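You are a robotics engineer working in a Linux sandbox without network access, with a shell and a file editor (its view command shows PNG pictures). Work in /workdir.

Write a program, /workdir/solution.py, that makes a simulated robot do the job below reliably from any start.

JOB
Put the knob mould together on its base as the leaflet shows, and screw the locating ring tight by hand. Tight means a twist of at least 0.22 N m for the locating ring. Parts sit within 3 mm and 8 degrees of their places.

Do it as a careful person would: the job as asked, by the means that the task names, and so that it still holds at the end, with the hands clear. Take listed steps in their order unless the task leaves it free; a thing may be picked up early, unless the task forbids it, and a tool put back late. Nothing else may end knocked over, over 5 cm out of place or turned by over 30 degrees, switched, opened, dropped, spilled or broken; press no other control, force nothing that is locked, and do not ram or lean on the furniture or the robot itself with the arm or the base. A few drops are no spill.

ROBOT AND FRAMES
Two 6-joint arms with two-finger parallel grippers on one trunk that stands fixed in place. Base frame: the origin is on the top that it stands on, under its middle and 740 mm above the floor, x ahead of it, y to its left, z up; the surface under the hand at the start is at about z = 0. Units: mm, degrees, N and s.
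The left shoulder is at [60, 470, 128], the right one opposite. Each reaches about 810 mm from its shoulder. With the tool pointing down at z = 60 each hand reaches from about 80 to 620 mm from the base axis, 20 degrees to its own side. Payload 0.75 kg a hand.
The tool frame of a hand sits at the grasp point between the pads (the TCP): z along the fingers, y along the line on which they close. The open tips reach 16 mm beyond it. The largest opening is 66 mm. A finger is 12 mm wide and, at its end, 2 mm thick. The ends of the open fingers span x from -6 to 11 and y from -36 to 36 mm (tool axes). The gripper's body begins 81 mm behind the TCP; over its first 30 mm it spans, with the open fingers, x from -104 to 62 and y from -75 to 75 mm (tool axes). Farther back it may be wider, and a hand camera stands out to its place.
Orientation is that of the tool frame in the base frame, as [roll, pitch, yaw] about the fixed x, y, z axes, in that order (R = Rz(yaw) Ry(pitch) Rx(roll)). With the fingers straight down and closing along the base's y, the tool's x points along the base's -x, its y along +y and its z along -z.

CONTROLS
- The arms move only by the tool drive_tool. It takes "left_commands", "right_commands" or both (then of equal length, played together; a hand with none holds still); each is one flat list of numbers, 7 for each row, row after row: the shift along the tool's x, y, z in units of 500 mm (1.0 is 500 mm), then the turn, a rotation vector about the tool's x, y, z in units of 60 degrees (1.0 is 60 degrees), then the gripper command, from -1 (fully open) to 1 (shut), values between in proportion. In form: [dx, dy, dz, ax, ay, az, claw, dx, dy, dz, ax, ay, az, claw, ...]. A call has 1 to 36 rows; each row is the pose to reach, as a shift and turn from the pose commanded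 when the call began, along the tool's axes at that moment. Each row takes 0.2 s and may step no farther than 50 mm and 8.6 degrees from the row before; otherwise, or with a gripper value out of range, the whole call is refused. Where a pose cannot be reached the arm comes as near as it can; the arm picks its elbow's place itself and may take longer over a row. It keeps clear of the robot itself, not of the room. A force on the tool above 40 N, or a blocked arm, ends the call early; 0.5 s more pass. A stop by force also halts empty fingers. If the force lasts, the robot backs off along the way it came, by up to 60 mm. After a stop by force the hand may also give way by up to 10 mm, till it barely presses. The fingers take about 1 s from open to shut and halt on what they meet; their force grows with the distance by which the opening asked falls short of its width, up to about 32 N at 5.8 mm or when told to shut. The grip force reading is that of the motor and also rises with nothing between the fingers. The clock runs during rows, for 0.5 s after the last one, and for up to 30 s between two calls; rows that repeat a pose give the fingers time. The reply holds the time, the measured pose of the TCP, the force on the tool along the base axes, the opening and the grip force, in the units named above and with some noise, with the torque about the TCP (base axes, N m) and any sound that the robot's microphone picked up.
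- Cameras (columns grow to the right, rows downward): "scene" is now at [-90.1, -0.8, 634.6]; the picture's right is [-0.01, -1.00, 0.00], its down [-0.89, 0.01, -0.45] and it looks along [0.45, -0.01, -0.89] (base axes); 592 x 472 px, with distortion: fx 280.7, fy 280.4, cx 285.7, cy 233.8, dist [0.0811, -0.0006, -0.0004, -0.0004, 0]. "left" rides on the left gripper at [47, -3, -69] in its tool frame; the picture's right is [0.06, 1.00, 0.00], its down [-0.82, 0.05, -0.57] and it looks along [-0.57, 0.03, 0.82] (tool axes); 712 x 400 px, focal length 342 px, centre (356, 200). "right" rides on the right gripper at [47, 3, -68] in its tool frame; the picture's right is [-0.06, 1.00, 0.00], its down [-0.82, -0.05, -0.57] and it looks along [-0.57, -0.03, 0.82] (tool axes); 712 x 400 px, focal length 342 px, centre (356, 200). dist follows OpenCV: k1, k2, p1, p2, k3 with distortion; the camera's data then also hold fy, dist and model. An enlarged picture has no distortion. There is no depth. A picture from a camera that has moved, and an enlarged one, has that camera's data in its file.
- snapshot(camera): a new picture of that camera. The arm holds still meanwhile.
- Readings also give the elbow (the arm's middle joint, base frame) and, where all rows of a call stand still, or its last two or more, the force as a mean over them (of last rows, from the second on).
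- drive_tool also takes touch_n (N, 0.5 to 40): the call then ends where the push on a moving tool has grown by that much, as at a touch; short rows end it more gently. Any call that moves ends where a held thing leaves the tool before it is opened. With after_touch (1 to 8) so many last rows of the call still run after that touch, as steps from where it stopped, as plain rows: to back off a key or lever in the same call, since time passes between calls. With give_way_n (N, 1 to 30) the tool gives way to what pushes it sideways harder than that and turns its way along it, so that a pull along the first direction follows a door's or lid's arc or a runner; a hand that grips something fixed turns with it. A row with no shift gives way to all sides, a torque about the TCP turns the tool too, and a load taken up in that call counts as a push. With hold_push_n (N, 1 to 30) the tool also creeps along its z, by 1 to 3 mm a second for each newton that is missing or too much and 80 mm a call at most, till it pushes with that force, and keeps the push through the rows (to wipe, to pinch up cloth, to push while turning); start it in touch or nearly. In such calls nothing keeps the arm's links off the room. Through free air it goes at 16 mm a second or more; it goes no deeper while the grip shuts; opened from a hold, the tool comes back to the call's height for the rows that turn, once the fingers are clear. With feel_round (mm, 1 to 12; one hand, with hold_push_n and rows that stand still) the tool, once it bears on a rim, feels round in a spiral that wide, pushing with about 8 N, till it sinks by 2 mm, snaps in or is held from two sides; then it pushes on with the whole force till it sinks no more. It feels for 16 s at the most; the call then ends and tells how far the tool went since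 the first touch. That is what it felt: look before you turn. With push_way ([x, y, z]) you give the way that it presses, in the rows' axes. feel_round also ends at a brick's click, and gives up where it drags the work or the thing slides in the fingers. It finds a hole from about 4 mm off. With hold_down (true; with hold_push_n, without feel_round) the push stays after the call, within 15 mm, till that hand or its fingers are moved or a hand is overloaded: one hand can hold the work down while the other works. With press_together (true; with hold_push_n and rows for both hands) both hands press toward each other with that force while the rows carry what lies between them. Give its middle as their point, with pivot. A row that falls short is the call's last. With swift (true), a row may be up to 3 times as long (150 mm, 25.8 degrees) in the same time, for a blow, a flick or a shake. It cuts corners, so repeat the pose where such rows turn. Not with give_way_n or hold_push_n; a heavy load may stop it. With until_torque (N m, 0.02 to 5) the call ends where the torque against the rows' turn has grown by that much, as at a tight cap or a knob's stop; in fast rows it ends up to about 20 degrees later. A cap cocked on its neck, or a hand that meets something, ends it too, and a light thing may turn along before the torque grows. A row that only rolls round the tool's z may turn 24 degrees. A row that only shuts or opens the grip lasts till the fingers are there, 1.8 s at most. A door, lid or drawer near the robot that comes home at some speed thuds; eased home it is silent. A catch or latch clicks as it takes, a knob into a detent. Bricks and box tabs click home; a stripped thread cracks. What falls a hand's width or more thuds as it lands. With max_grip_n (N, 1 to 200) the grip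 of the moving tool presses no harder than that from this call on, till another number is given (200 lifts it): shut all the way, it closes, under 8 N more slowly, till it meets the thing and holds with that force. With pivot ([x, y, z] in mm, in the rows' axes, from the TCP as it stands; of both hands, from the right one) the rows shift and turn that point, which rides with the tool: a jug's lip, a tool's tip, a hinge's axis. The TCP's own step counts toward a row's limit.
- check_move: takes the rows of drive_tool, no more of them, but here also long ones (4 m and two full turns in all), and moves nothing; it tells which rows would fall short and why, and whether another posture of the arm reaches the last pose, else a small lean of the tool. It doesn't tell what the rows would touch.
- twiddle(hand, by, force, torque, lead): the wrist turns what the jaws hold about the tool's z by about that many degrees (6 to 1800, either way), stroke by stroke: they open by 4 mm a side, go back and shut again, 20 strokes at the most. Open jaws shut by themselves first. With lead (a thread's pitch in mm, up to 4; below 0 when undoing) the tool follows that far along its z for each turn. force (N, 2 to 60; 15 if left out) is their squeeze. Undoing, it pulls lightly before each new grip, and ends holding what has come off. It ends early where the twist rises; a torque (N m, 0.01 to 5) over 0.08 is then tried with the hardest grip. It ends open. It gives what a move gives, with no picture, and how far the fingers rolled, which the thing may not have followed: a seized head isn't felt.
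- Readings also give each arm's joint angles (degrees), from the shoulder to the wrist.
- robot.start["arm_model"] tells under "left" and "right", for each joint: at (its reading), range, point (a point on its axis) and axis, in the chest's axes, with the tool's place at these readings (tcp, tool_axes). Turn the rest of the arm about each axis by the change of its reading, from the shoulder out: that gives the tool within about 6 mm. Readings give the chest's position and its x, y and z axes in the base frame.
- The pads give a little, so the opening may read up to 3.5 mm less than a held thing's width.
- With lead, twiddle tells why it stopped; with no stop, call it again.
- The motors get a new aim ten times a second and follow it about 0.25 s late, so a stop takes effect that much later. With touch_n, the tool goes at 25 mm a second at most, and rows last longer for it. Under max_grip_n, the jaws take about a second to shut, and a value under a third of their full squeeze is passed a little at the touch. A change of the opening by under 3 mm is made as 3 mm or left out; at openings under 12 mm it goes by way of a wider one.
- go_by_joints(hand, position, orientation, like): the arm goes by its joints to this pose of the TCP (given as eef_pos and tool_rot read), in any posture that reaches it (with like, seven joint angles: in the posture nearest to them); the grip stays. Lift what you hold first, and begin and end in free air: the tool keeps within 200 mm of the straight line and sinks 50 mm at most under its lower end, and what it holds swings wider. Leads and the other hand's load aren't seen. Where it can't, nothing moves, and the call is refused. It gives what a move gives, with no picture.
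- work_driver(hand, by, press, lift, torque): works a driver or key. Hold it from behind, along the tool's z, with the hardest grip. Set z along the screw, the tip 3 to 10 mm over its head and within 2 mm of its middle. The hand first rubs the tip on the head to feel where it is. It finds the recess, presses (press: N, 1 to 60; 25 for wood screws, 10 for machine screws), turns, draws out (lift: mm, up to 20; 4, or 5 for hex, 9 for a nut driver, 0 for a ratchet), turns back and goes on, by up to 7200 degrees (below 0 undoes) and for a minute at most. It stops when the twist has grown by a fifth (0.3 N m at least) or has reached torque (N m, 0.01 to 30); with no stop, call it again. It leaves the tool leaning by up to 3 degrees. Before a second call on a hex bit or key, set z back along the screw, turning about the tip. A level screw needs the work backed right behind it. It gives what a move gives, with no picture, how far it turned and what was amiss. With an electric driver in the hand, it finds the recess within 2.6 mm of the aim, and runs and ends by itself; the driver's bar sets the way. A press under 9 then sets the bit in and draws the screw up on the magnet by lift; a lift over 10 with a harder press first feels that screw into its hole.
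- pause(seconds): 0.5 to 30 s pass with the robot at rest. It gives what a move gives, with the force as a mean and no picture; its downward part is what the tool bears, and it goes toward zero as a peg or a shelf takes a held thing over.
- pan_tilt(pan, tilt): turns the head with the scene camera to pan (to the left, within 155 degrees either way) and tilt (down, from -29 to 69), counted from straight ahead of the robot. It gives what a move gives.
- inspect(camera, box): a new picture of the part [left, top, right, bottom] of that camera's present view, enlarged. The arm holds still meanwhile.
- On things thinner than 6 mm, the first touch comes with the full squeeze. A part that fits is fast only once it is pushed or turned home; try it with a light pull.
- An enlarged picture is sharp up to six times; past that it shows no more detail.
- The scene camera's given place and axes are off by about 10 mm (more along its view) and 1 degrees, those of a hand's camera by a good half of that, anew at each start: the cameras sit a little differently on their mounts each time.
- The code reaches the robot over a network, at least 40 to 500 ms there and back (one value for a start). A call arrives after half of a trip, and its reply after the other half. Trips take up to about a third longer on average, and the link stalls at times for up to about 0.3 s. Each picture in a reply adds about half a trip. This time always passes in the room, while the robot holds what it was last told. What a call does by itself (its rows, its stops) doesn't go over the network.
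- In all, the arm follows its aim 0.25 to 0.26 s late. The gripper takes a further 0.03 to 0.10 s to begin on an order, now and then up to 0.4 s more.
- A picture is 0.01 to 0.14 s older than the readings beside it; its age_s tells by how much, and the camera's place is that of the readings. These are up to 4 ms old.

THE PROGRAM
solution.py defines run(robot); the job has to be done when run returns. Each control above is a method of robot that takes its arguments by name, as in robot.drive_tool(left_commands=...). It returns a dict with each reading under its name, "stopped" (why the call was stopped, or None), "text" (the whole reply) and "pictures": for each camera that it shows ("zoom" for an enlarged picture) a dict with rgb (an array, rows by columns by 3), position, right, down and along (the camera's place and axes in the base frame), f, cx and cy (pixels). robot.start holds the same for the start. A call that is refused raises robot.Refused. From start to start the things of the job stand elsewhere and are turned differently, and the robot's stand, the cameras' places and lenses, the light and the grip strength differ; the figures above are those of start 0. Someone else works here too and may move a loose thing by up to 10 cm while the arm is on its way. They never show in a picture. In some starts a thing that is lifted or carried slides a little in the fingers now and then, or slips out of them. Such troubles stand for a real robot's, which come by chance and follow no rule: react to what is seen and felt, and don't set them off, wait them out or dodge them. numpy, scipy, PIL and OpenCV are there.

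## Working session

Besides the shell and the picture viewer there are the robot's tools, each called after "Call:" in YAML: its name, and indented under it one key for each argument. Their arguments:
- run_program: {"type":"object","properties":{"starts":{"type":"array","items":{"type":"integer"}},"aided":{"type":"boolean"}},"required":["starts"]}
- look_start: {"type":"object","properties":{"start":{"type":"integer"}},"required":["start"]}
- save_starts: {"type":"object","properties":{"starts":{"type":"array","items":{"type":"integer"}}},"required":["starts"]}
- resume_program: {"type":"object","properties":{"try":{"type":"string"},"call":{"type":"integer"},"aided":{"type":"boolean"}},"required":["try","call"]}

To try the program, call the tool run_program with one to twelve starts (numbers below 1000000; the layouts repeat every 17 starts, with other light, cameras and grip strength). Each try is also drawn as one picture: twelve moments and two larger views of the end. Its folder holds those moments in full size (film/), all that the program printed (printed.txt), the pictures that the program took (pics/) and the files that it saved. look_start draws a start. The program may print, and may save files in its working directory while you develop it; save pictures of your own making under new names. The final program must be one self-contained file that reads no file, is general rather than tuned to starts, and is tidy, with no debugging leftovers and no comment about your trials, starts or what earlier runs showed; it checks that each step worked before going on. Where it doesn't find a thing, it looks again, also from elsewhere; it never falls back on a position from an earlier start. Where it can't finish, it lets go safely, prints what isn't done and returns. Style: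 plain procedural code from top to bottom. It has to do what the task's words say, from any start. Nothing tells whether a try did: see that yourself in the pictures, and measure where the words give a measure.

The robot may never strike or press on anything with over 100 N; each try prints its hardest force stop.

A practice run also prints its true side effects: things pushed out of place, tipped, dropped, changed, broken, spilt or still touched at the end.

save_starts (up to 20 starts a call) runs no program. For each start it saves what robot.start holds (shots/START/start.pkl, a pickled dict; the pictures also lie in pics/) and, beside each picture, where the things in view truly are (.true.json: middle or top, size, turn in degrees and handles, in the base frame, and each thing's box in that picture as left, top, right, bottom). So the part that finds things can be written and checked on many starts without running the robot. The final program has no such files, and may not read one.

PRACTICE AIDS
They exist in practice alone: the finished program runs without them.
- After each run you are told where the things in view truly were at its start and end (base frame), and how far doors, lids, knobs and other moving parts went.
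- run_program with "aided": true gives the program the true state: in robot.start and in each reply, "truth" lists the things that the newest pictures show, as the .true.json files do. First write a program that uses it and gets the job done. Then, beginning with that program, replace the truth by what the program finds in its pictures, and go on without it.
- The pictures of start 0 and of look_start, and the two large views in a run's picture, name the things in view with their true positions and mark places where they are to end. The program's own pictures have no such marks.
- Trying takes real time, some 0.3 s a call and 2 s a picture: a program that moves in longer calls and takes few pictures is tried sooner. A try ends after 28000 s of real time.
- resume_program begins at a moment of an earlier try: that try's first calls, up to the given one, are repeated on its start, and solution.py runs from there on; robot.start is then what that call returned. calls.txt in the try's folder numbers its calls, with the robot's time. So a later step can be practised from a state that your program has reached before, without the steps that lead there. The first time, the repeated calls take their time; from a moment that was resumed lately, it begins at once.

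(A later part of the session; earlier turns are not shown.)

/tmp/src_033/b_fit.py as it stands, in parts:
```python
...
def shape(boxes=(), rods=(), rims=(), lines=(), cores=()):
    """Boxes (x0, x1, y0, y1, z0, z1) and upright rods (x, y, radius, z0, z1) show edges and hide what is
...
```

```bash
cd /workdir && cat src/e_move.py src/g_plan.py src/d_models.py
```

```text
# ---------------------------------------------------------------- moving the arms
# A joint stops short of its aim by a lag that depends on the way it last went. The aims lead by that lag.

def lags(arm, q):
    """Aim minus reading, for joints that go down (row 0) and up (row 1)."""
    _, shoulder, elbow, roll, _, _ = weight_load(arm, q)
    plate = arm['held'] is not None and arm['held']['kind'] not in ROUND
    return arm['lead'] + DEG * np.array(
        [[-0.15, -0.6 - 2.3 * shoulder - 0.5 * plate, -2.3 * elbow - 0.2 * plate, -0.15 - 8 * roll, -0.2, -0.2],
         [0.15, 0.3 - 0.7 * shoulder - 0.25 * plate, -0.2 * plate, 0.15 - 8 * roll, 0.2, 0.2]])


def as_rows(arm, aims):
    """The argument that drives the tool through these joint aims; a turn may grow past half a circle."""
    back, rows, last = invert(forward(arm, arm['aim'])), [], np.zeros(3)
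    for q in aims:
        step = to_vector(back @ forward(arm, q))
        last = min(step[3:], step[3:] * (1 - 2 * math.pi / max(norm(step[3:]), 1e-6)), key=lambda twist: norm(twist - last))
        rows += [float(value) for value in (*step[:3] / 500, *last / (60 * DEG), arm['claw'])]
    return {arm['name'] + '_commands': rows}


def in_steps(arm, start, end, stride=45.0):
    """Joint values from start to end, so near each other that each can be a row."""
    tools = [forward(arm, start + (end - start) * t) for t in np.linspace(0, 1, 9)]
    steps = np.array([to_vector(invert(a) @ b) for a, b in zip(tools, tools[1:])])
    size = max(np.linalg.norm(steps[:, :3], axis=1).max() / stride, np.linalg.norm(steps[:, 3:], axis=1).max() / (7.5 * DEG))
    count = int(8 * size) + 1
    return [start + (end - start) * (k + 1) / count for k in range(count)]


def allowed(world, arm, waypoints):
    """Whether the robot would follow this way of true joint values."""
    aims = [arm['aim']] + [q - joint_error(arm, q) for q in waypoints]
    path = [a + (b - a) * t for a, b in zip(aims, aims[1:]) for t in np.linspace(0, 1, 36 // len(waypoints) + 1)[1:]]
    try:
        text = world['robot'].check_move(**as_rows(arm, path))['text']
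    except world['robot'].Refused as refusal:
        text = str(refusal)
    if 'every row' not in text: print('NOT ALLOWED', (waypoints[-1] / DEG).round(), text)  #dev
    return 'every row' in text


def release(arm, state):
    arm['held'].update(pose=held_pose(arm), state=state)
    arm['held'], arm['lead'] = None, arm['own lead']


def check_grip(arm):
    thing = arm['held']
    if thing and not -4.5 < arm['width'] - thing['girth'] < 1.5:
        release(arm, 'lost')
        thing['pose'][2, 3] = 0
        raise Trouble(f"the {thing['kind']} is not between the fingers")


def send(world, arm, aims, **options):
    """Drive through these joint aims."""
    aims = [q for start, end in zip([arm['aim']] + aims, aims) for q in in_steps(arm, start, end, 48.0)]
    for first in range(0, len(aims), 36):
        some = aims[first:first + 36]
        rows = as_rows(arm, some)
        if abs(some[-1] - arm['aim']).max() > 2 * DEG and 'every row' not in world['robot'].check_move(**rows)['text']:
            print(world['robot'].check_move(**rows)['text'][:200])  #dev
            raise Trouble(f"the {arm['name']} arm cannot go that way")
        reply = world['robot'].drive_tool(**rows, **options)
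        before = arm['read']  #dev
        take_readings(world, reply)
        LOG.append((arm['name'], arm['held'] and arm['held']['kind'], arm['aim'], np.array(some), before, arm['read'], reply[arm['name'] + '_ft_force'], reply[arm['name'] + '_ft_torque']))  #dev
        arm['aim'] = arm['read'] + lags(arm, arm['read']).mean(0) if reply['stopped'] else some[-1]
        odd(reply)  #dev
        check_grip(arm)
        if reply['stopped']:
            raise Trouble(f"the {arm['name']} arm was stopped ({reply['stopped']})")


def steer(world, arm, path, nudge=False, learn=True):
    """Follow a path of true joint values. A nudge of the wrist makes the robot take up even a tiny change."""
    aims, last, began = [], arm['read'], arm['read']
    way, aim = np.zeros(6, int), arm['aim']
    for q in path:
        read = q - joint_error(arm, q)
        moves = abs(read - last) > 0.02 * DEG
        turned = moves & (way != np.sign(read - last))
        way = np.where(moves, np.sign(read - last), way).astype(int)
        if turned.any() and len(path) > 1:
            aims.append(np.where(turned, last + lags(arm, last)[(way > 0) * 1, range(6)], aim))
        aim = np.where(moves, read + lags(arm, read)[(way > 0) * 1, range(6)], aim)
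        aims.append(aim)
        last = np.where(moves, read, last)
    if nudge:
        aim = np.where(way == 0, last + lags(arm, last).mean(0), aim)
        aims[-1], way[5] = aim, way[5] or 1
        aim[5] = last[5] + lags(arm, last)[int(way[5] > 0), 5]
        aims.insert(-1, aim - (0, 0, 0, 0, 0, way[5] * 2 * DEG))
    send(world, arm, aims + [aim] * 2)
    if learn:
        moved = way * (arm['read'] - began) > 0.1 * DEG
        miss = aim - arm['read'] - lags(arm, arm['read'])[(way > 0) * 1, range(6)]
        for joint in np.flatnonzero(way):
            if moved[joint] or nudge:
                arm['lead'][int(way[joint] > 0), joint] += np.clip(miss[joint], -DEG, DEG) * (0.7 if nudge else 0.4)


def go_home(world, arm):
    """The robot's own move to the home pose, which also makes its commanded pose known again."""
    arm['aim'] = arm['home'] - joint_error(arm, arm['home'])
    tool = forward(arm, arm['aim'])
    angles = Rotation.from_matrix(tool[:3, :3]).as_euler('xyz', degrees=True)
    take_readings(world, world['robot'].go_by_joints(hand=arm['name'], position=tool[:3, 3].tolist(),
                                                     orientation=angles.tolist()))


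def glide(world, arm, waypoints):
    """Go by the joints through free air."""
    aims, last = [arm['aim']], arm['read']
    for q in waypoints:
        read = q - joint_error(arm, q)
        start, end = aims[-1], read + lags(arm, read)[(read > last) * 1, range(6)]
        count = int(1.6 * len(in_steps(arm, start, end, 25.0 if arm['held'] else 42.0))) + 2
        aims += [start + (end - start) * (1 - math.cos(angle)) / 2 for angle in np.linspace(0, math.pi, count + 1)[1:]]
        last = read
    arm['sway'] = np.eye(4)
    send(world, arm, aims[1:] + aims[-1:] * 2)


def straight(arm, tool, stride):
    """Joint values along the straight line to a tool pose."""
    start = true_tool(arm)
    step = to_vector(invert(start) @ tool)
    count = int(max(norm(step[:3]) / stride, norm(step[3:]) / (4 * DEG))) + 1
    return [inverse(arm, start @ from_vector(step * (k + 1) / count)) for k in range(count)]


def slide(world, arm, tool, stride=12.0, learn=True):
    steer(world, arm, straight(arm, tool, stride), learn=learn)


def settle(world, arm, tool, tip=np.zeros(3), tolerance=0.4, rounds=7):
    """Bring a point of the tool to its place. What is left of a miss to the side is made up by the wrist,
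    whose joints give the finest steps. Returns that miss."""
    goal = carry(tool, tip)
    for attempt in range(rounds + 1):
        now = true_tool(arm)
        miss, twist = goal - carry(now, tip), to_vector(tool @ invert(now))[3:]
        rough = abs(miss[2]) > 1.2 or norm(miss[:2]) > 2.5 or norm(twist[:2]) > 1.2 * DEG
        if VERBOSE: print('   settle', miss.round(2), (twist / DEG).round(2))  #dev
        if attempt == rounds or not rough and norm(miss[:2]) < tolerance and abs(twist[2]) < tolerance * 0.8 * DEG:
            return norm(miss[:2])
        q = inverse(arm, tool)
        if not rough:
            nudged = [forward(arm, arm['q'] + 1e-4 * unit) for unit in np.eye(6)[3:]]
            slopes = [np.r_[(carry(t, tip) - carry(now, tip))[:2], to_vector(t @ invert(now))[5]] for t in nudged]
            q = arm['q'] + np.r_[0, 0, 0, np.linalg.solve(np.transpose(slopes), np.r_[miss[:2], twist[2]]) * 1e-4]
        steer(world, arm, [q], nudge=True)


WIDE_OPEN = 67


def set_jaws(world, arm, width):
    arm['claw'] = float(np.clip(1 - 2 * width / WIDE_OPEN, -1, 1))
    send(world, arm, [arm['aim']] * 3)


def roll_wrist(world, arm, angle, **options):
    send(world, arm, [arm['aim'] + (0, 0, 0, 0, 0, angle)] * 2, **options)


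def relax(world, arm):
    """Stop pushing, and stay."""
    send(world, arm, [arm['read'] + lags(arm, arm['read']).mean(0)] * 2)


# How far the aim of each joint must lead for each N mm that it is to exert.
SOFTNESS = np.array([0.3, 0.22, 0.16, 0.8, 0.25, 3.0]) * DEG / 1000


def pressing(arm, q, point, force):
    """The joints to steer to, so that a point of the tool that rests at q pushes with this force."""
    here = carry(forward(arm, q), point)
    levers = np.array([carry(forward(arm, q + 1e-4 * unit), point) - here for unit in np.eye(6)]) / 1e-4
    return q + SOFTNESS * (levers @ force)


# ---------------------------------------------------------------- free space

def robot_solids(arms):
    """The camera mast in the middle, and the foot of each arm."""
    for arm in arms.values():
        x, y, z = arm['shoulder']
        arm['foot'] = [post(x, y, 108, 0, 16), post(x, y, 76, 0, z + 35)]
    pole = hull([(x + a, b, z) for x, z in ((0, 110), (-90, 600)) for a in (-20, 20) for b in (-20, 20)])
    return [post(0, 0, 51, 0, 50), post(0, 0, 42, 50, 115), pole, box(-150, -30, -80, 80, 560, 720)]


def thing_solids(world, but=()):
    return [solid for thing in world['things'] if thing['state'] != 'held' and not any(thing is b for b in but)
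            for solid in placed(thing['pose'], thing['model']['solids'])]


def obstacles(world, but=None):
    return world['tall'] + thing_solids(world, [but]) + [foot for arm in world['arms'].values() for foot in arm['foot']]


def moving_solids(arm, q=None):
    """The arm and what it holds."""
    q = arm['q'] if q is None else q
    solids = arm_solids(arm, q, arm['width'])
    return solids + (placed(forward(arm, q) @ arm['grip'], arm['held']['model']['solids']) if arm['held'] else [])


def surroundings(world, arm, but=()):
    other = other_arm(world, arm)
    grown = np.array(moving_solids(other) + world['tall'])
    grown[:, 0, :, 3] -= 4
    return np.array(list(grown) + other['foot'] + world['unknown'] + thing_solids(world, but))


def room(arm, solids, around):
    """The gap between an arm's solids and the things round it, the table and its own foot."""
    solids = np.array(solids)
    hand = np.delete(solids, (6, 7), 0)
    low, high = solids[:, 1, :, :3].min((0, 1)) - 60, solids[:, 1, :, :3].max((0, 1)) + 60
    near = (around[:, 1, :, :3].max(1) > low).all(1) & (around[:, 1, :, :3].min(1) < high).all(1)
    return min(clearance(solids, around[near]) if near.any() else 60, clearance(hand, arm['foot'] + [solids[7]]) + 10,
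               hand[:, 1, :, 2].min() + 2)


def raised(arm, q, height, inward=0):
    """The joints with the hand at that height, drawn in or leant as far as its reach demands."""
    tool = forward(arm, q)
    out = np.r_[tool[:2, 3] - arm['shoulder'][:2], 0]
    out /= norm(out)
    for back, lean in ((0, 0), (0, 10), (30, 10), (60, 15), (-50, 0), (100, 20), (-100, 0), (150, 25)):
        place = np.r_[tool[:2, 3] - (back + inward) * out[:2], max(height, tool[2, 3])]
        lifted = inverse(arm, shift(*place) @ from_vector(np.r_[0, 0, 0, np.cross(out, UP) * lean * DEG]) @ pose(tool[:3, :3]))
        if joint_room(lifted) > 0:
            return lifted
    return q


def route(world, arm, goal):
    """Waypoints that keep the arm clear of everything on its way to these joint values, or None."""
    start, around = arm['q'], surroundings(world, arm)
    ends = [room(arm, moving_solids(arm, q), around) for q in (start, goal)]
    ways = [[goal]]
    for inward, height in itertools.product((0, 70, 140), (130, 180, 250, 340)):
        ups = [raised(arm, start, height, inward), raised(arm, goal, height, inward)]
        ways += [[ups[0], goal], [ups[1], goal], ups + [goal]]
    for inward, height in itertools.product((0, 70), (130, 250, 340)):
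        ways.append([raised(arm, start, height, inward), raised(arm, arm['home'], height), raised(arm, goal, height, inward), goal])
    for margin, way in itertools.product((35, 18, 8), ways):
        path = [q for a, b in zip([start] + way, way) for q in in_steps(arm, a, b, min(30, 1.5 * margin))]
        places = np.array([forward(arm, q)[:3, 3] for q in [start] + path])
        away = [np.linalg.norm(places - place, axis=1) * margin / 290 for place in places[[0, -1]]]
        need = np.minimum(margin, np.minimum(ends[0] + away[0], ends[1] + away[1]) - 2)
        if all(room(arm, moving_solids(arm, path[k]), around) >= need[k + 1]
               for k in sorted(range(len(path)), key=lambda k: k % 4)):
            return way
    return None


def travel(world, arm, goal):
    way = route(world, arm, goal)
    if way is None:
        raise Trouble(f"no free way for the {arm['name']} arm")
    glide(world, arm, way)


def viewpoint(arm, target, azimuth, pitch, distance, row):
    """Joints that put a point into that row of the camera's picture, in the middle column."""
    axes = tool_axes(azimuth, pitch) @ arm['mount']
    ray = axes[:3, :3] @ rays(arm['lens'], (arm['lens']['centre'][0], row))
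    return inverse(arm, pose(axes[:3, :3], target - ray / norm(ray) * distance) @ invert(arm['mount']))


def radial(arm, point):
    return heading(np.array(point[:2]) - arm['shoulder'][:2])


def go_look(world, arm, q):
    """Go to these joint values if there is room. Returns whether the arm went."""
    way = joint_room(q) > 0 and room(arm, moving_solids(arm, q), surroundings(world, arm)) > 25 and route(world, arm, q)
    if way and allowed(world, arm, way):
        glide(world, arm, way)
        return True
    return False


def park(world, arm):
    if norm(arm['q'] - arm['home']) > 8 * DEG:
        travel(world, arm, arm['home'])
        go_home(world, arm)


def park_both(world):
    for arm in world['arms'].values():
        park(world, arm)


# ---------------------------------------------------------------- the hand and the parts (mm)

@functools.cache
def finger_solids(width, margin=0.0):
    """The two fingers in the tool's frame, grown by a margin."""
    solids = []
    for side in (1, -1):
        corners = [(-0.4, 0, 16), (9.4, 0, 16), (-0.4, 2.2, 16), (9.4, 2.2, 16), (-17.3, 4.7, -30), (19, 4.7, -30),
                   (-14, 18, -20), (16.6, 18, -20), (-30, 9, -62), (25, 9, -62), (-30, 40, -62), (25, 40, -62)]
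        solids.append(hull([(x, side * (width / 2 + y), z) for x, y, z in corners], margin))
    return solids


def finger_model(width):
    lines = []
    for side in (1, -1):
        y = side * width / 2
        lines += [((-0.39, y, 16), (9.39, y, 16)), ((-0.39, y, 16), (-17.24, y + side * 4.7, -30)),
                  ((9.39, y + side * 2.23, 16), (16.6, y + side * 17.91, -20))]
    return shape(lines=lines)


HAND = [box(-104, 62, -34, 34, -150, -81), box(-45, 45, -75, 75, -150, -76), box(30, 66, -26, 26, -90, -52),
        box(-35, 35, -45, 45, -235, -150)]
FOREARM, UPPER_ARM = [box(-30, 310, -45, 45, -35, 35)], [box(0, 320, -50, 50, -45, 45)]


def arm_solids(arm, q, width):
    elbow, _, tool = frames(arm, q)
    return placed(tool, finger_solids(round(width)) + HAND) + placed(elbow, FOREARM) \
        + placed(shift(*arm['shoulder']) @ turn(2, q[0]) @ turn(1, q[1]), UPPER_ARM)


LEAFLET = hull([(x, y, z) for x, z in ((0, 0), (94, 265), (99, 265), (193, 0)) for y in (-212, 212)])


def holes(ys, top, radius, bevel):
    """The rims of bevelled holes in a row along y."""
    return [rim for y in ys for rim in ((0, y, top, radius + bevel), (0, y, top - bevel, radius, bevel))]


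BASE = shape(boxes=[(-27, 27, 48, 80, 14, 48), (-27, 27, -80, -48, 14, 48)], rods=[(0, 0, 5, 14, 32)],
             rims=holes((64, -64), 48, 6.1, 1.2) + [(0, 0, 34, 3), (0, 0, 32, 5), (0, 0, 14, 5)],
             lines=loop(-45, 45, -100, 100, 1.5) + loop(-45, 45, -100, 100, 12.5) + loop(-43.5, 43.5, -98.5, 98.5, 14),
             cores=[hull([(a * (45 - inset), b * (100 - inset), z) for a in (1, -1) for b in (1, -1)
                          for z, inset in ((0, 0), (12.5, 0), (14, 1.5))])])


def turned_part(pieces, rims=()):
    """A round part from its pieces (radius, z0, z1, bevel at the foot, bevel at the top)."""
    rods = [(0, 0, radius, z0 + foot, z1 - top) for radius, z0, z1, foot, top in pieces]
    own = {rim for radius, z0, z1, foot, top in pieces
           for rim in ((0, 0, z0 + foot, radius), (0, 0, z1 - top, radius), (0, 0, z1, radius - top))}
    return dict(shape(rods=rods, rims=sorted(own) + list(rims)), radius=max(piece[0] for piece in pieces), length=pieces[-1][2])


# colour: as colours() gives it; top: width, length and height of what shows from above;
# hold: the width to grip, and the height of the fingertips.
PARTS = {
    'ejector plate': {
        'model': shape(boxes=[(-27, 27, -47, 47, 0, 14)], rims=holes((27, -27), 14, 3.1, 1) + [(0, 0, 14, 5.15)]),
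        'count': 1, 'colour': (-0.45, -0.27, -0.45), 'spread': (0.16, 0.16, 0.55), 'top': (54, 94, 14), 'hold': (54, 3)},
    'core plate': {
        'model': shape(boxes=[(-27, 27, -80, 80, 0, 18)],
                       rims=holes((27, -27), 18, 12.15, 1) + [(0, 64, 18, 6.15), (0, -64, 18, 6.15)]),
        'count': 1, 'colour': (-0.44, -0.25, 0.8), 'spread': (0.16, 0.11, 0.6), 'top': (54, 160, 18), 'hold': (54, 3)},
    'cavity plate': {
        'model': shape(boxes=[(-27, 27, -80, 80, 0, 20)], cores=[post(0, 0, 15.5, 20, 26.9)],
                       rims=[(0, 64, 20, 6.15), (0, -64, 20, 6.15), (0, 0, 27, 14.2), (0, 0, 27, 12.2)]),
        'count': 1, 'colour': (-0.13, -0.6, 0.0), 'spread': (0.22, 0.25, 0.9), 'top': (54, 160, 20), 'hold': (54, 4)},
    'spring': {
        'model': turned_part([(7.38, 0, 18.8, 0.8, 0.75)], holes([0], 18.8, 3.95, 1) + [(0, 0, 0, 4.95)]),
        'count': 2, 'colour': (-1.3, -0.13, -0.15), 'spread': (0.55, 0.2, 0.8), 'top': (14, 14, 12), 'hold': (15, 5)},
    'core insert': {
        'model': turned_part([(12, 0, 10, 1, 0), (8, 10, 20, 0, 1)], [(0, 0, 20, 3.2), (0, 0, 0, 4.2)]),
        'count': 2, 'colour': (-0.65, 0.55, 0.1), 'spread': (0.22, 0.3, 0.9), 'top': (22, 22, 12), 'hold': (16, 11.5)},
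    'sprue bush': {
        'model': turned_part([(6, 0, 20, 1, 0), (11, 20, 35, 0, 1)], [(0, 0, 35, 2.5), (0, 0, 0, 4.5)]),
        'count': 1, 'colour': (-0.95, 0.23, 0.1), 'spread': (0.25, 0.18, 0.9), 'top': (20, 20, 30), 'hold': (22, 28)},
    'locating ring': {
        'model': turned_part([(21.1, 0, 19, 0, 1.1)], [(0, 0, 19, 7), (0, 0, 0, 16.3)]),
        'count': 1, 'colour': (-0.43, -0.27, -0.45), 'spread': (0.16, 0.16, 0.55), 'top': (40, 40, 16), 'hold': (42, 4)},
    'rack': {
        'model': shape(boxes=[(-20, 20, -125, 125, 0, 24)]),
        'count': 1, 'colour': (-0.47, -0.14, 0.75), 'spread': (0.16, 0.13, 0.6), 'top': (40, 250, 24), 'hold': (40, 4)},
    'ejector pin': {'model': turned_part([(3, 0, 60, 0.8, 0.8)]), 'count': 2, 'top': (6, 6, 60), 'hold': (6, 27)},
    'guide pillar': {'model': turned_part([(6, 0, 66, 1.5, 1.5)]), 'count': 2, 'top': (12, 12, 66), 'hold': (12, 34)}}
RACK_HOLES = [shift(0, y, 4) for y in (-100, -50, 0, 50, 100)]
RODS = ('ejector pin', 'guide pillar')
REVERSIBLE = RODS + ('spring',)
PUSH_FITS = ('core insert', 'sprue bush')
ROUND = REVERSIBLE + PUSH_FITS + ('locating ring',)

# Parts that have fallen: the slants of their axes at which they come to rest, those at which they can be put
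# down (from under 45 degrees they drop upright), and where along the axis they are taken.
FALLEN = {'ejector pin': ((0, 62, 75, 90), (90,), 42), 'guide pillar': ((0, 62, 75, 90), (90,), 44),
          'spring': ((0, 90), (15, 90), 9.4), 'core insert': ((0, 90, 114, 180), (35, 114), 5),
          'sprue bush': ((0, 76, 90, 180), (95,), 29), 'locating ring': ((0, 90, 180), (25, 100), 9.5)}
LEANING = (18, 62, 75)  # a plate or a rod stays at these slants only against something
```

```bash
cd /workdir && cat dev/lg.py; cat dev/hooks.py | head -80; grep -n "Trying again" runs/034_start*/out.txt | sed 's/runs\/034_start//; s/\/out.txt:[0-9]*:Trying again://' | sort | uniq -c | sort -k2,2 | cut -c1-170
```

```text
import sys,re
# usage: lg.py run_dir from_step to_step [all]
d,a,b=sys.argv[1],int(sys.argv[2]),int(sys.argv[3]);full=len(sys.argv)>4;k=-1;na=0;low=[]
def flush():
    global na,low
    if na: print(f'  ({na} not allowed)');na=0
    if low: print('  low',' '.join(low));low=[]
for l in open(f'/workdir/runs/{d}/out.txt'):
    l=re.sub(r'(?<=\S) +',' ',l.rstrip()).replace('[ ','[').replace('. ',' ').replace('.]',']')
    if l.startswith('STEP'): k=int(l.split()[1])
    if not a<=k<=b: continue
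    if l.startswith('NOT ALLOWED'): na+=1;continue
    if l.startswith('  lower'):
        if full: m=re.match(r'  lower (\S+) \[(\S+) (\S+) (\S+).*\] (\S+)',l);low.append(f'{m[1]}:({m[2]},{m[3]},{m[4]}){m[5]}N')
        continue
    if l.startswith(('  miss','  fit','  duck')) and not full: continue
    if l.startswith(('    ','Traceback','During')) or 'checkpoint' in l or not l: continue
    if l.startswith('  File'): l='  at '+' '.join(l.split()[3:])
    flush();print(l[:150] if not l.startswith('  SEAT') else l[:l.index(']')+1]+' '+str(max(eval(l[l.index(']')+1:l.rindex(']')+1].strip()))))
flush()
def overlay(view,camera,models,places,blockers=(),k=1,im=None):
    if im is None: im=cv2.resize(view['rgb'],None,fx=k,fy=k,interpolation=cv2.INTER_CUBIC)
    solids=list(blockers)+[s for m,p in zip(models,places) for s in placed(p,m['solids'])]
    for n,(m,p) in enumerate(zip(models,places)):
        pts,_=visible(view,camera,m,p,solids)
        for u,v in project(view,carry(invert(camera)@p,pts)):
            cv2.circle(im,(int(((u+.5)*k-.5)*16),int(((v+.5)*k-.5)*16)),10,[(255,0,255),(0,255,255),(255,255,0)][n%3],-1,cv2.LINE_AA,4)
    return im

SHOWN=[0]
def show(views,cameras,models,places,label,fit):
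    SHOWN[0]+=1
    ims=[overlay(v,c,models,places,v['blockers']) for v,c in zip(views,cameras)]
    cv2.putText(ims[0],f"{SHOWN[0]} {label} {fit['support'].round(2)}",(5,18),cv2.FONT_HERSHEY_SIMPLEX,0.55,(255,255,0),1,cv2.LINE_AA)
    cv2.imwrite(f'fit{SHOWN[0]:03d}.jpg',np.hstack(ims)[:,:,::-1],[1,88])
    if fit["support"][0]<0.7: print(f"  fit{SHOWN[0]:03d} {label} sup {fit['support'].round(2)} n {fit['borne'][:,0].astype(int)} x {fit['x'][:6].round(1)}")
LOG=[]
VERBOSE=0
def odd(reply):
    for l in reply['text'].split('\n'):
        if not l.startswith(('clock','left_','right_','chest','head pan','stops so far','left joints allow','right joints allow')): print('   >>',l[:260])
import pickle,time,os,resource,traceback,sys
STEP=[0];DUMPS=[0]
def checkpoint(world,tag):
    name=f"w_{STEP[0]:02d}_{tag}_{world['clock']:.0f}.pkl"
    pickle.dump((STEP[0],{k:v for k,v in world.items() if k!='robot'}),open(name,'wb'))
    if tag!='step': print('   checkpoint',name)
def dump(views,thing):
    DUMPS[0]+=1
    pickle.dump(([{k:x for k,x in v.items() if k not in('colours','table')} for v in views],thing),open(f'views{DUMPS[0]}.pkl','wb'))
    if views: cv2.imwrite(f'views{DUMPS[0]}.jpg',np.hstack([v['rgb'] for v in views[:2]])[:,:,::-1]);print('   dumped',DUMPS[0],thing['pose'][:3,3])
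      1 51 the core insert is not between the fingers.
      1 51 the ejector pin is not between the fingers.
      1 51 the guide pillar is not between the fingers.
      1 51 the left arm was stopped (stopped in row 11 (left hand): the force on the tool passed its limit at 49 N (the readings are from after the stop); the commanded p
      1 51 the locating ring is not between the fingers.
      1 51 the spring is not between the fingers.
      1 51 the sprue bush is not between the fingers.
      4 51 no way to bring the locating ring to its seat.
      8 51 no locating ring is to be seen.
     13 51 no way to bring the core insert to its seat.
      1 54 the core insert is not between the fingers.
      1 54 the core plate is not where it was.
      1 54 the ejector pin is not between the fingers.
      1 54 the guide pillar is not between the fingers.
      1 54 the guide pillar is not where it was.
      1 54 the locating ring is not between the fingers.
      1 54 the spring is not between the fingers.
      1 54 the sprue bush is not between the fingers.
      4 54 the ejector pin is not where it was.
      8 54 no ejector pin is to be seen.
      1 55 the ejector pin is not between the fingers.
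      1 55 the guide pillar is not between the fingers.
      1 55 the locating ring is not between the fingers.
      1 55 the spring is not between the fingers.
      1 55 the spring is not where it was.
      1 55 the sprue bush is not between the fingers.
      2 55 the core insert is not between the fingers.
     13 55 no way to bring the guide pillar to its seat.
     13 55 no way to bring the sprue bush to its seat.
      1 57 the core insert is not between the fingers.
      1 57 the ejector pin is not between the fingers.
      1 57 the guide pillar is not between the fingers.
      1 57 the other hand finds no place to watch the core insert from.
      1 57 the spring is not between the fingers.
      1 57 the sprue bush is not between the fingers.
      2 57 the other hand finds no place to watch the ejector pin from.
      3 57 the locating ring is not between the fingers.
      4 57 the ejector pin is not where it was.
      1 58 the core insert is not between the fingers.
      1 58 the ejector pin is not between the fingers.
      1 58 the guide pillar is not between the fingers.
      1 58 the locating ring is not between the fingers.
      1 58 the spring is not between the fingers.
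      1 58 the spring is not where it was.
      1 58 the sprue bush is not between the fingers.
     13 58 no way to bring the sprue bush to its seat.
      1 59 the core plate is not where it was.
      1 59 the ejector pin has slid in the fingers.
      1 59 the ejector pin is not between the fingers.
      1 59 the guide pillar is not between the fingers.
      1 59 the left arm was stopped (stopped in row 3 (left hand): the force on the tool passed its limit at 45 N (the readings are from after the stop); the commanded po
      1 59 the left arm was stopped (stopped in row 3 (left hand): the force on the tool passed its limit at 53 N (the readings are from after the stop); the commanded po
      1 59 the left arm was stopped (stopped in row 4 (left hand): the force on the tool passed its limit at 40 N (the readings are from after the stop); the commanded po
      1 59 the left arm was stopped (stopped in row 6 (left hand): the force on the tool passed its limit at 43 N (the readings are from after the stop); the commanded po
      1 59 the spring is not between the fingers.
      9 59 no way to bring the core plate to its seat.
      1 60 the core insert is not between the fingers.
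      1 60 the ejector pin is not between the fingers.
      1 60 the guide pillar is not between the fingers.
      1 60 the locating ring is not between the fingers.
      1 60 the spring is not between the fingers.
      1 60 the sprue bush is not between the fingers.
     13 60 no way to bring the ejector pin to its seat.
     13 60 no way to bring the guide pillar to its seat.
      1 61 the core insert is not between the fingers.
      1 61 the ejector pin is not between the fingers.
      1 61 the guide pillar is not between the fingers.
      1 61 the locating ring is not between the fingers.
      1 61 the spring is not between the fingers.
      1 61 the sprue bush is not between the fingers.
      2 61 the ejector pin is not where it was.
     13 61 no way to bring the guide pillar to its seat.
     13 61 no way to bring the locating ring to its seat.
```

```bash
cd /workdir && python dev/lg.py 034_start59 7 7 all | head -70; grep -n -B2 -A6 "STEP 7" runs/034_start59/out.txt | cut -c1-220 | head -30; echo; python dev/lg.py 031_start59 7 7 all | head -20
```

```text
STEP 7 core plate 1324 fit 91 cpu 235
PLAN core plate left 0.9 [337 245 1] [284 -39 48] [-34 -69 110 -12 45 70] [-65 -41 53 -5 69 27]
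   >> stopped in row 6 (left hand): the force on the tool passed its limit at 43 N (the readings are from after the stop); the commanded pose is now t
Trying again: the left arm was stopped (stopped in row 6 (left hand): the force on the tool passed its limit at 43 N (the readings are from after the 
  MOULD [0.9 0.2 -1.2 0.4 0.3 0.3] [np.float64(0.6), np.float64(0.59), np.float64(0.59), np.float64(0.35)]
PLAN core plate left 1.8 [338 244 1] [284 -39 48] [-29 -70 113 -27 42 87] [-63 -47 66 -11 54 32]
  fit093 core plate sup [0.14] n [65] x [1.9 -0.6 2.9 -0.1 -0.3 -1 ]
  fit094 core plate sup [0.14] n [62] x [2.1 -1.6 2 -0 -0.3 2.4]
Trying again: the core plate is not where it was.
  MOULD [0.9 0.2 -1.2 0.5 0.1 0.4] [np.float64(0.6), np.float64(0.6), np.float64(0.6), np.float64(0.33)]
   dumped 12 [347.95 237.18 10 ]
  FALLEN core plate 0.61 [0.88] [363 223 12] 1 174
PLAN core plate left 3.5 [363 223 2] [338 266 2] [-57 -48 78 23 75 -149] [-57 -56 92 24 70 -151]
   >> stopped in row 4 (left hand): the force on the tool passed its limit at 40 N (the readings are from after the stop); the commanded pose is now t
Trying again: the left arm was stopped (stopped in row 4 (left hand): the force on the tool passed its limit at 40 N (the readings are from after the 
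  MOULD [0.9 -0.1 -0.8 0.4 0.1 0.3] [np.float64(0.6), np.float64(0.6), np.float64(0.61), np.float64(0.6)]
PLAN core plate left 6.7 [363 218 -0] [338 261 -0] [-55 -49 78 19 72 32] [-55 -56 92 20 66 30]
   >> stopped in row 3 (left hand): the force on the tool passed its limit at 45 N (the readings are from after the stop); the commanded pose is now t
Trying again: the left arm was stopped (stopped in row 3 (left hand): the force on the tool passed its limit at 45 N (the readings are from after the 
  MOULD [1.1 -0.2 -1 0.3 0.2 0.2] [np.float64(0.6), np.float64(0.6), np.float64(0.61), np.float64(0.6)]
PLAN core plate left 6.3 [371 216 1] [328 241 1] [-20 -71 116 -37 38 91] [-19 -78 126 -39 37 96]
  fit101 core plate sup [0.22] n [76] x [-0.3 -1.2 1.1 1.5 -0.2 -1.7]
   >> stopped in row 3 (left hand): the force on the tool passed its limit at 53 N (the readings are from after the stop); the commanded pose is now t
Trying again: the left arm was stopped (stopped in row 3 (left hand): the force on the tool passed its limit at 53 N (the readings are from after the 
  MOULD [0.8 -0.2 -0.7 0.3 0.1 0.3] [np.float64(0.61), np.float64(0.6), np.float64(0.62), np.float64(0.35)]
Trying again: no way to bring the core plate to its seat.
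  MOULD [1 0 -0.6 0.4 0 0.3] [np.float64(0.62), np.float64(0.63), np.float64(0.63), np.float64(0.34)]
Trying again: no way to bring the core plate to its seat.
  MOULD [0.9 -0.3 -0.5 0.3 0.2 0.3] [np.float64(0.62), np.float64(0.61), np.float64(0.63), np.float64(0.32)]
Trying again: no way to bring the core plate to its seat.
  MOULD [1 -0.3 -0.5 0.3 0 0.2] [np.float64(0.61), np.float64(0.62), np.float64(0.62)]
Trying again: no way to bring the core plate to its seat.
  MOULD [0.5 -0 -1.2 0.3 0.2 0.3] [np.float64(0.6), np.float64(0.6), np.float64(0.6)]
Trying again: no way to bring the core plate to its seat.
  MOULD [0.8 -0.2 -0.3 0.3 0.2 0.2] [np.float64(0.62), np.float64(0.63), np.float64(0.62)]
Trying again: no way to bring the core plate to its seat.
  MOULD [0.7 -0.2 -0.9 0.4 0.3 0.4] [np.float64(0.61), np.float64(0.61), np.float64(0.61)]
Trying again: no way to bring the core plate to its seat.
  MOULD [0.7 0.1 -0.9 0.4 0.1 0.3] [np.float64(0.6), np.float64(0.61), np.float64(0.6)]
Trying again: no way to bring the core plate to its seat.
  MOULD [0.7 -0.3 -0.7 0.4 0.1 0.4] [np.float64(0.59), np.float64(0.6), np.float64(0.59), np.float64(0.35)]
Trying again: no way to bring the core plate to its seat.
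151-  lower 10 [-1.1  0.5 -0.3 -0.2  0.1  0.1] 15
152-  SEAT guide pillar [-0.26 -0.12  0.25 -0.29  0.61 -0.  ] [0.9, 0.91, 0.71, 0.64, 0.49] 104.0
153:STEP 7 core plate 1324 fit 91 cpu 235
154-PLAN core plate left 0.9 [337. 245.   1.] [284. -39.  48.] [-34. -69. 110. -12.  45.  70.] [-65. -41.  53.  -5.  69.  27.]
155-   >> stopped in row 6 (left hand): the force on the tool passed its limit at 43 N (the readings are from after the stop); the commanded pose is now the measured one
156-Trying again: the left arm was stopped (stopped in row 6 (left hand): the force on the tool passed its limit at 43 N (the readings are from after the stop); the commanded pose is now the measured one).
157-   checkpoint w_07_trouble_1346.pkl
158-  MOULD [ 0.9  0.2 -1.2  0.4  0.3  0.3] [np.float64(0.6), np.float64(0.59), np.float64(0.59), np.float64(0.35)]
159-PLAN core plate left 1.8 [338. 244.   1.] [284. -39.  48.] [-29. -70. 113. -27.  42.  87.] [-63. -47.  66. -11.  54.  32.]

STEP 7 core plate 749 fit 59
PLAN core plate left 0.9 [338 245 1] [284 -39 48] [-34 -69 109 -12 45 70] [-65 -41 53 -5 69 26]
  grip [0.94, 0.94, 0.94] [-0.1 -0.3 -0.3 -0.1 -0.1 -0.1]
  miss [-0.68 0.4 7.56 0.16 -0.18 0.26] in hand [4.1 0 19.3] [-9.9 0 ]
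  miss [-0.45 -0.53 -0.35 0.05 -0.23 0.02] in hand [4.1 0 19.3] [-9.9 0.1]
  miss [-0.64 -0.34 1.16 0.01 0.3 0.01] in hand [4.1 0 19.3] [-9.9 0 ]
  miss [0.06 -0.18 -0.34 0.14 0.26 -0.05] in hand [4.1 0 19.3] [-9.9 0 ]
  low -8:(-0.3,1.2,-0.3)13N
  SEAT core plate [-0.96 -2.2 1.73 -0.23 -0.65 -0.18] 0.83Traceback (most recent call last):
  File "/workdir/dev/lg.py", line 10, in <module>
    if l.startswith('STEP'): k=int(l.split()[1])
                               ~~~^^^^^^^^^^^^^^
ValueError: invalid literal for int() with base 10: 'FAILED'
```

```bash
cd /workdir && python dev/lg.py 034_start54 7 7 all | head -30; python dev/lg.py 034_start54 5 5 | head -30
```

```text
Traceback (most recent call last):
  File "/workdir/dev/lg.py", line 10, in <module>
    if l.startswith('STEP'): k=int(l.split()[1])
                               ~~~^^^^^^^^^^^^^^
ValueError: invalid literal for int() with base 10: 'FAILED'
Traceback (most recent call last):
  File "/workdir/dev/lg.py", line 10, in <module>
    if l.startswith('STEP'): k=int(l.split()[1])
                               ~~~^^^^^^^^^^^^^^
ValueError: invalid literal for int() with base 10: 'FAILED'
```

```bash
cd /workdir && sed -i "s/if l.startswith('STEP'): k=/if l.startswith('STEP') and 'FAILED' not in l: k=/; s/l.rstrip()).replace('\[ ','\[')/l.rstrip()).replace('np.float64','').replace('[ ','[')/" dev/lg.py && python dev/lg.py 034_start54 7 7 all | head -20; python dev/lg.py 034_start54 5 5 | head -20; python dev/lg.py 034_start59 6 6 | head -20; ls runs/034_start59 | head -30 | tr '\n' ' '; awk '$0 ~ /^(10[0-9][0-9]|9[0-9][0-9])/' runs/034_start59/calls.txt | head -3; grep -n " 13[2-4][0-9]\." runs/034_start59/calls.txt | cut -c1-140 | head -30
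```

```text
STEP 7 core plate 5126 fit 355 cpu 1540
PLAN core plate left 0.4 [317 267 1] [291 59 48] [-37 -75 119 -5 37 24] [-58 -57 80 -6 58 35]
  fit355 core plate sup [0.12] n [51] x [1.4 0.4 0.4 -0.2 -0 -0.2]
  fit356 core plate sup [0.19] n [85] x [1.9 -0.2 0.8 -0.3 -0.1 -0.1]
Trying again: the core plate is not where it was.
  MOULD [0.4 1.5 -0.4 0.5 -0.3 0.1] [(0.73), (0.73), (0.73), (0.74), (0.29)]
   dumped 98 [317.38 266.79 10 ]
   dumped 99 [317.47 266.9 0.89]
   dumped 100 [381 291 10]
  FALLEN core plate 0.68 [0.85] [382 291 12] 1 -132
PLAN core plate left 0.4 [382 291 1] [291 59 48] [-27 -69 109 -7 41 37] [-58 -57 80 -6 58 35]
  grip [0.96, 0.96, 0.96] [-0.1 -0.3 -0.2 -0.1 0 -0.4]
  miss [-1.45 -0.05 6.71 0.3 -0.04 -0.12] in hand [3.9 -0 19.9] [-9.8 0.2]
  miss [0.76 4.38 -3.19 -0.53 0.36 0.05] in hand [3.9 -0 19.9] [-9.8 0.2]
  miss [0.58 1.25 -0.81 -0.39 0.2 0.11] in hand [3.9 -0 20 ] [-9.8 0.1]
  miss [0.43 1.21 -1.6 0.04 0.1 -0.06] in hand [4 -0 20] [-9.8 0.1]
  miss [0.26 0.44 -0.74 -0.24 0.31 0.08] in hand [4 -0 20] [-9.8 0.1]
  low 31:(0.4,0,37.2)14N 3:(0.1,0.6,37.3)-3N 6:(-1,0.9,37.1)7N 10:(-0.9,1,37.1)11N
  grip [0.9, 0.89, 0.9] [0 -0.1 -0 -0.7 -0.2 0.1]
  miss [-1.26 0.94 7.48 0.07 0.28 -0.21] in hand [3.9 0 20 ] [-9.2 -0 ]
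STEP 5 guide pillar 4750 fit 326 cpu 1473
PLAN guide pillar right 1.0 [352 -307 4] [292 123 26] [23 -87 130 29 21 -46] [68 -38 51 5 48 -9]
  grip [0.84, 0.81, 0.72, 0.69, 0.55] [-1 -1.1 0.6 0.1 0.2 0 ]
   >> heard: thud, thud
DROPPED at [379 -27 218]
Trying again: the guide pillar is not between the fingers.
  MOULD [0.1 1.1 -0.3 -0.3 -0 -0.2] [(0.65), (0.64), (0.65), (0.65), (0.3)]
   dumped 95 [380.42 -24.32 10 ]
  FALLEN guide pillar 0.64 [0.59] [349 -22 7] 87 95
PLAN guide pillar right 7.5 [346 4 8] [176 152 6] [52 -46 74 14 51 -52] [79 -33 50 0 60 -1]
Trying again: the guide pillar is not where it was.
  MOULD [0.6 0.9 -0.9 -0.1 -0.6 -0.1] [(0.68), (0.67), (0.68), (0.66), (0.28)]
   dumped 96 [349.9 -35.55 10 ]
  FALLEN guide pillar 0.6 [0.56] [351 -21 3] 86 97
PLAN guide pillar right 6.2 [348 5 9] [244 -128 6] [51 -46 73 16 51 -54] [52 -70 113 15 40 -59]
  feel 3 [0.2 0.6 -2.5] 4
  feel 6 [0.3 0.6 -5.1] 10
  feel 9 [0.5 0.6 -5.1] 14
  grip [0.7, 0.71, 0.47] [-0.4 -0.3 0.6 -0.2 -0.7 -0 ]
  grip [0.79, 0.79, 0.68] [0.2 0.5 -0.1 0.4 0 0 ]
STEP 6 guide pillar 1131 fit 78 cpu 185
PLAN guide pillar right 0.2 [348 -355 4] [284 -103 26] [24 -88 128 -6 31 13] [58 -71 101 1 40 -2]
  grip [0.81, 0.8, 0.8, 0.6, 0.47] [-0.5 -0.5 0.6 -0.6 -0.2 -0 ]
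DROPPED at [327 -184 134]
Trying again: the guide pillar is not between the fingers.
  MOULD [0.8 0.1 -1.1 0.6 0.2 0.6] [(0.59), (0.59), (0.58), (0.38)]
   dumped 8 [327.31 -183.29 38.66]
  FALLEN guide pillar 0 [0.12] [344 -211 46] 1 155
   dumped 9 [327.65 -183.08 0 ]
   dumped 10 [523.54 -452.25 10 ]
  FALLEN guide pillar 0.47 [0.47] [549 -485 7] 90 90
   dumped 11 [345 -261 38.66]
  FALLEN guide pillar 0.48 [0.85] [346 -262 64] 0 -127
PLAN guide pillar right 0.1 [346 -262 25] [284 -103 26] [37 -83 117 -4 36 10] [58 -71 101 1 40 -2]
  grip [0.73, 0.72, 0.72, 0.62, 0.46] [0.2 -0.2 1 0 -0.4 -0 ]
  SEAT guide pillar [-0.26 -0.12 0.25 -0.29 0.61 -0 ] 0.91
calls.txt film film.png fit001.jpg fit002.jpg fit003.jpg fit004.jpg fit005.jpg fit006.jpg fit007.jpg fit008.jpg fit009.jpg fit010.jpg fit011.jpg fit012.jpg fit013.jpg fit014.jpg fit015.jpg fit016.jpg fit017.jpg fit018.jpg fit019.jpg fit020.jpg fit021.jpg fit022.jpg fit023.jpg fit024.jpg fit025.jpg fit026.jpg fit027.jpg 900 1259.3 s drive_tool
901 1259.3 s inspect
902 1259.4 s check_move
950:950 1321.4 s drive_tool
951:951 1321.5 s check_move
952:952 1324.1 s drive_tool
953:953 1324.1 s inspect
954:954 1325.2 s check_move
955:955 1331.5 s drive_tool
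956:956 1332.3 s go_by_joints
957:957 1332.4 s check_move
958:958 1336.1 s drive_tool
959:959 1336.9 s go_by_joints
960:960 1337.0 s check_move
961:961 1337.1 s check_move
962:962 1338.8 s drive_tool
963:963 1338.9 s check_move
964:964 1343.5 s drive_tool
965:965 1343.5 s inspect
966:966 1343.8 s check_move
967:967 1345.6 s drive_tool
968:968 1346.6 s drive_tool
969:969 1347.5 s drive_tool
970:970 1347.6 s check_move
971:971 1349.9 s drive_tool
```

View /workdir/runs/034_start59/film.png

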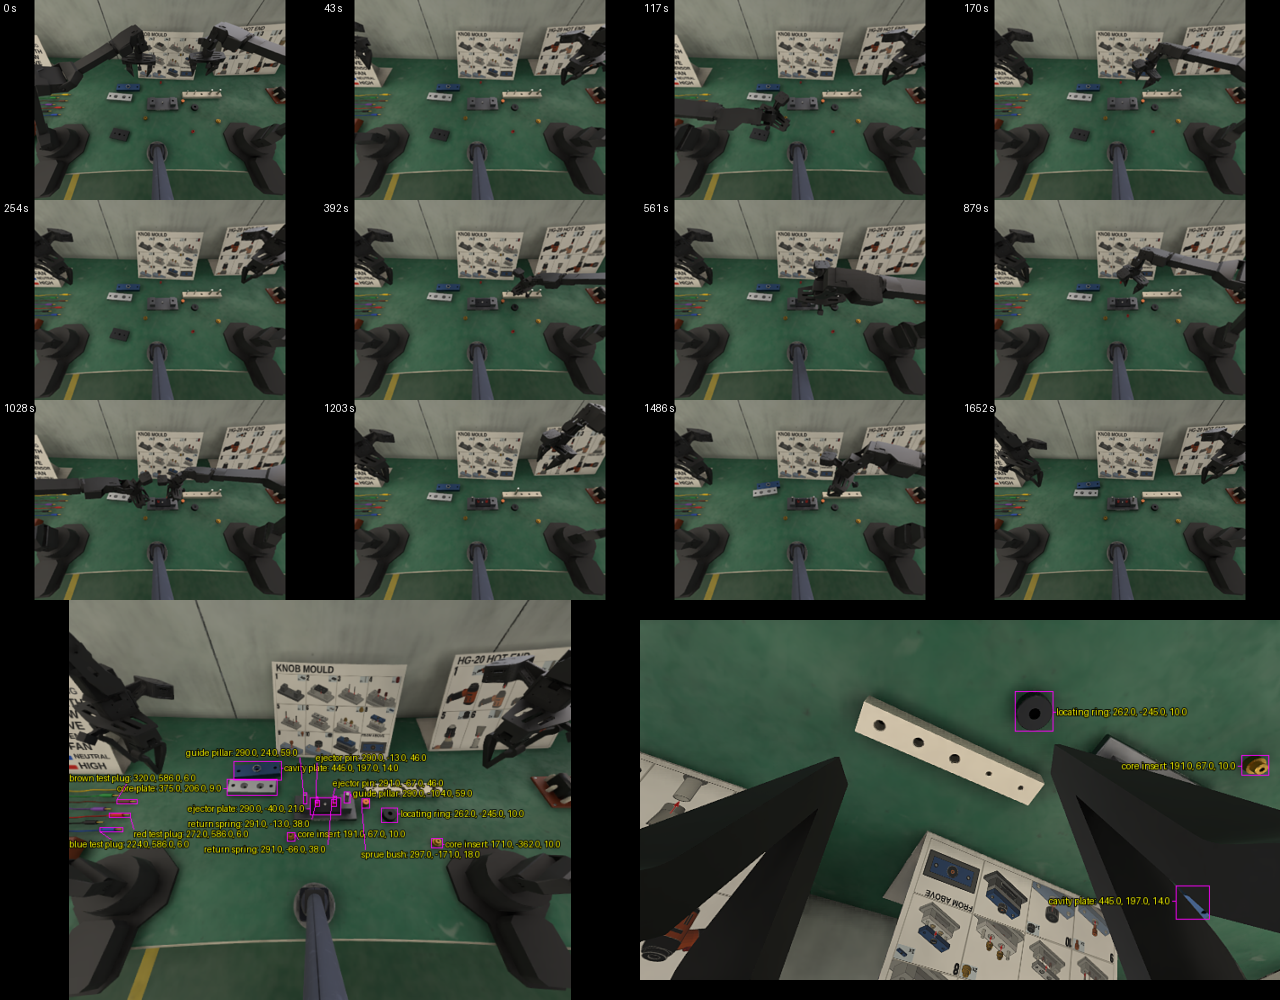

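```bash
cd /workdir/runs/034_start59 && python -c "
import cv2,numpy as np
ims=[cv2.imread(f'fit{k:03d}.jpg') for k in (91,92,93,96,97,98,99,101)]
print([i.shape for i in ims])
ims=[cv2.resize(i,(640,int(i.shape[0]*640/i.shape[1]))) for i in ims]
ims=[np.pad(i,((0,max(0,360-i.shape[0])),(0,0),(0,0)))[:360] for i in ims]
cv2.imwrite('/tmp/m.jpg',np.vstack([np.hstack(ims[k:k+2]) for k in (0,2,4,6)]))"; sed -n 971,1060p calls.txt | awk '{printf "%s:%s:%s ", $1,$2,substr($4,1,5)}'
```

```text
[(400, 712, 3), (400, 712, 3), (400, 712, 3), (400, 712, 3), (400, 712, 3), (400, 712, 3), (400, 712, 3), (400, 712, 3)]
971:1349.9:drive 972:1350.0:check 973:1354.6:drive 974:1355.4:go_by 975:1355.4:check 976:1355.5:check 977:1358.7:drive 978:1360.4:drive 979:1360.5:snaps 980:1363.3:check 981:1366.5:drive 982:1367.3:go_by 983:1367.4:check 984:1367.5:check 985:1368.6:drive 986:1368.7:check 987:1373.9:drive 988:1373.9:inspe 989:1374.2:check 990:1376.0:drive 991:1376.0:inspe 992:1376.3:inspe 993:1377.5:drive 994:1377.5:check 995:1378.5:drive 996:1378.5:check 997:1380.9:drive 998:1381.0:check 999:1386.1:drive 1000:1386.9:go_by 1001:1387.0:check 1002:1387.0:check 1003:1390.2:drive 1004:1391.4:drive 1005:1391.4:snaps 1006:1394.2:check 1007:1397.4:drive 1008:1398.2:go_by 1009:1398.2:check 1010:1398.3:check 1011:1401.2:drive 1012:1401.3:inspe 1013:1401.4:check 1014:1401.5:check 1015:1405.6:drive 1016:1405.7:inspe 1017:1411.2:check 1018:1415.4:drive 1019:1416.2:go_by 1020:1417.6:check 1021:1417.7:check 1022:1418.2:check 1023:1418.3:check 1024:1419.4:drive 1025:1419.5:check 1026:1426.3:drive 1027:1426.3:inspe 1028:1426.6:check 1029:1428.2:drive 1030:1428.2:inspe 1031:1428.5:check 1032:1429.8:drive 1033:1431.2:drive 1034:1433.0:drive 1035:1434.0:drive 1036:1435.0:drive 1037:1435.0:check 1038:1437.4:drive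 1039:1437.5:check 1040:1444.4:drive 1041:1445.2:go_by 1042:1445.3:check 1043:1445.3:check 1044:1448.5:drive 1045:1449.7:drive 1046:1449.7:snaps 1047:1452.4:check 1048:1455.6:drive 1049:1456.4:go_by 1050:1457.9:check 1051:1458.0:check 1052:1458.5:check 1053:1458.5:check 1054:1459.7:drive 1055:1459.7:check 1056:1464.5:drive 1057:1464.5:inspe 1058:1464.8:check 1059:1466.5:drive 1060:1466.6:inspe 
```

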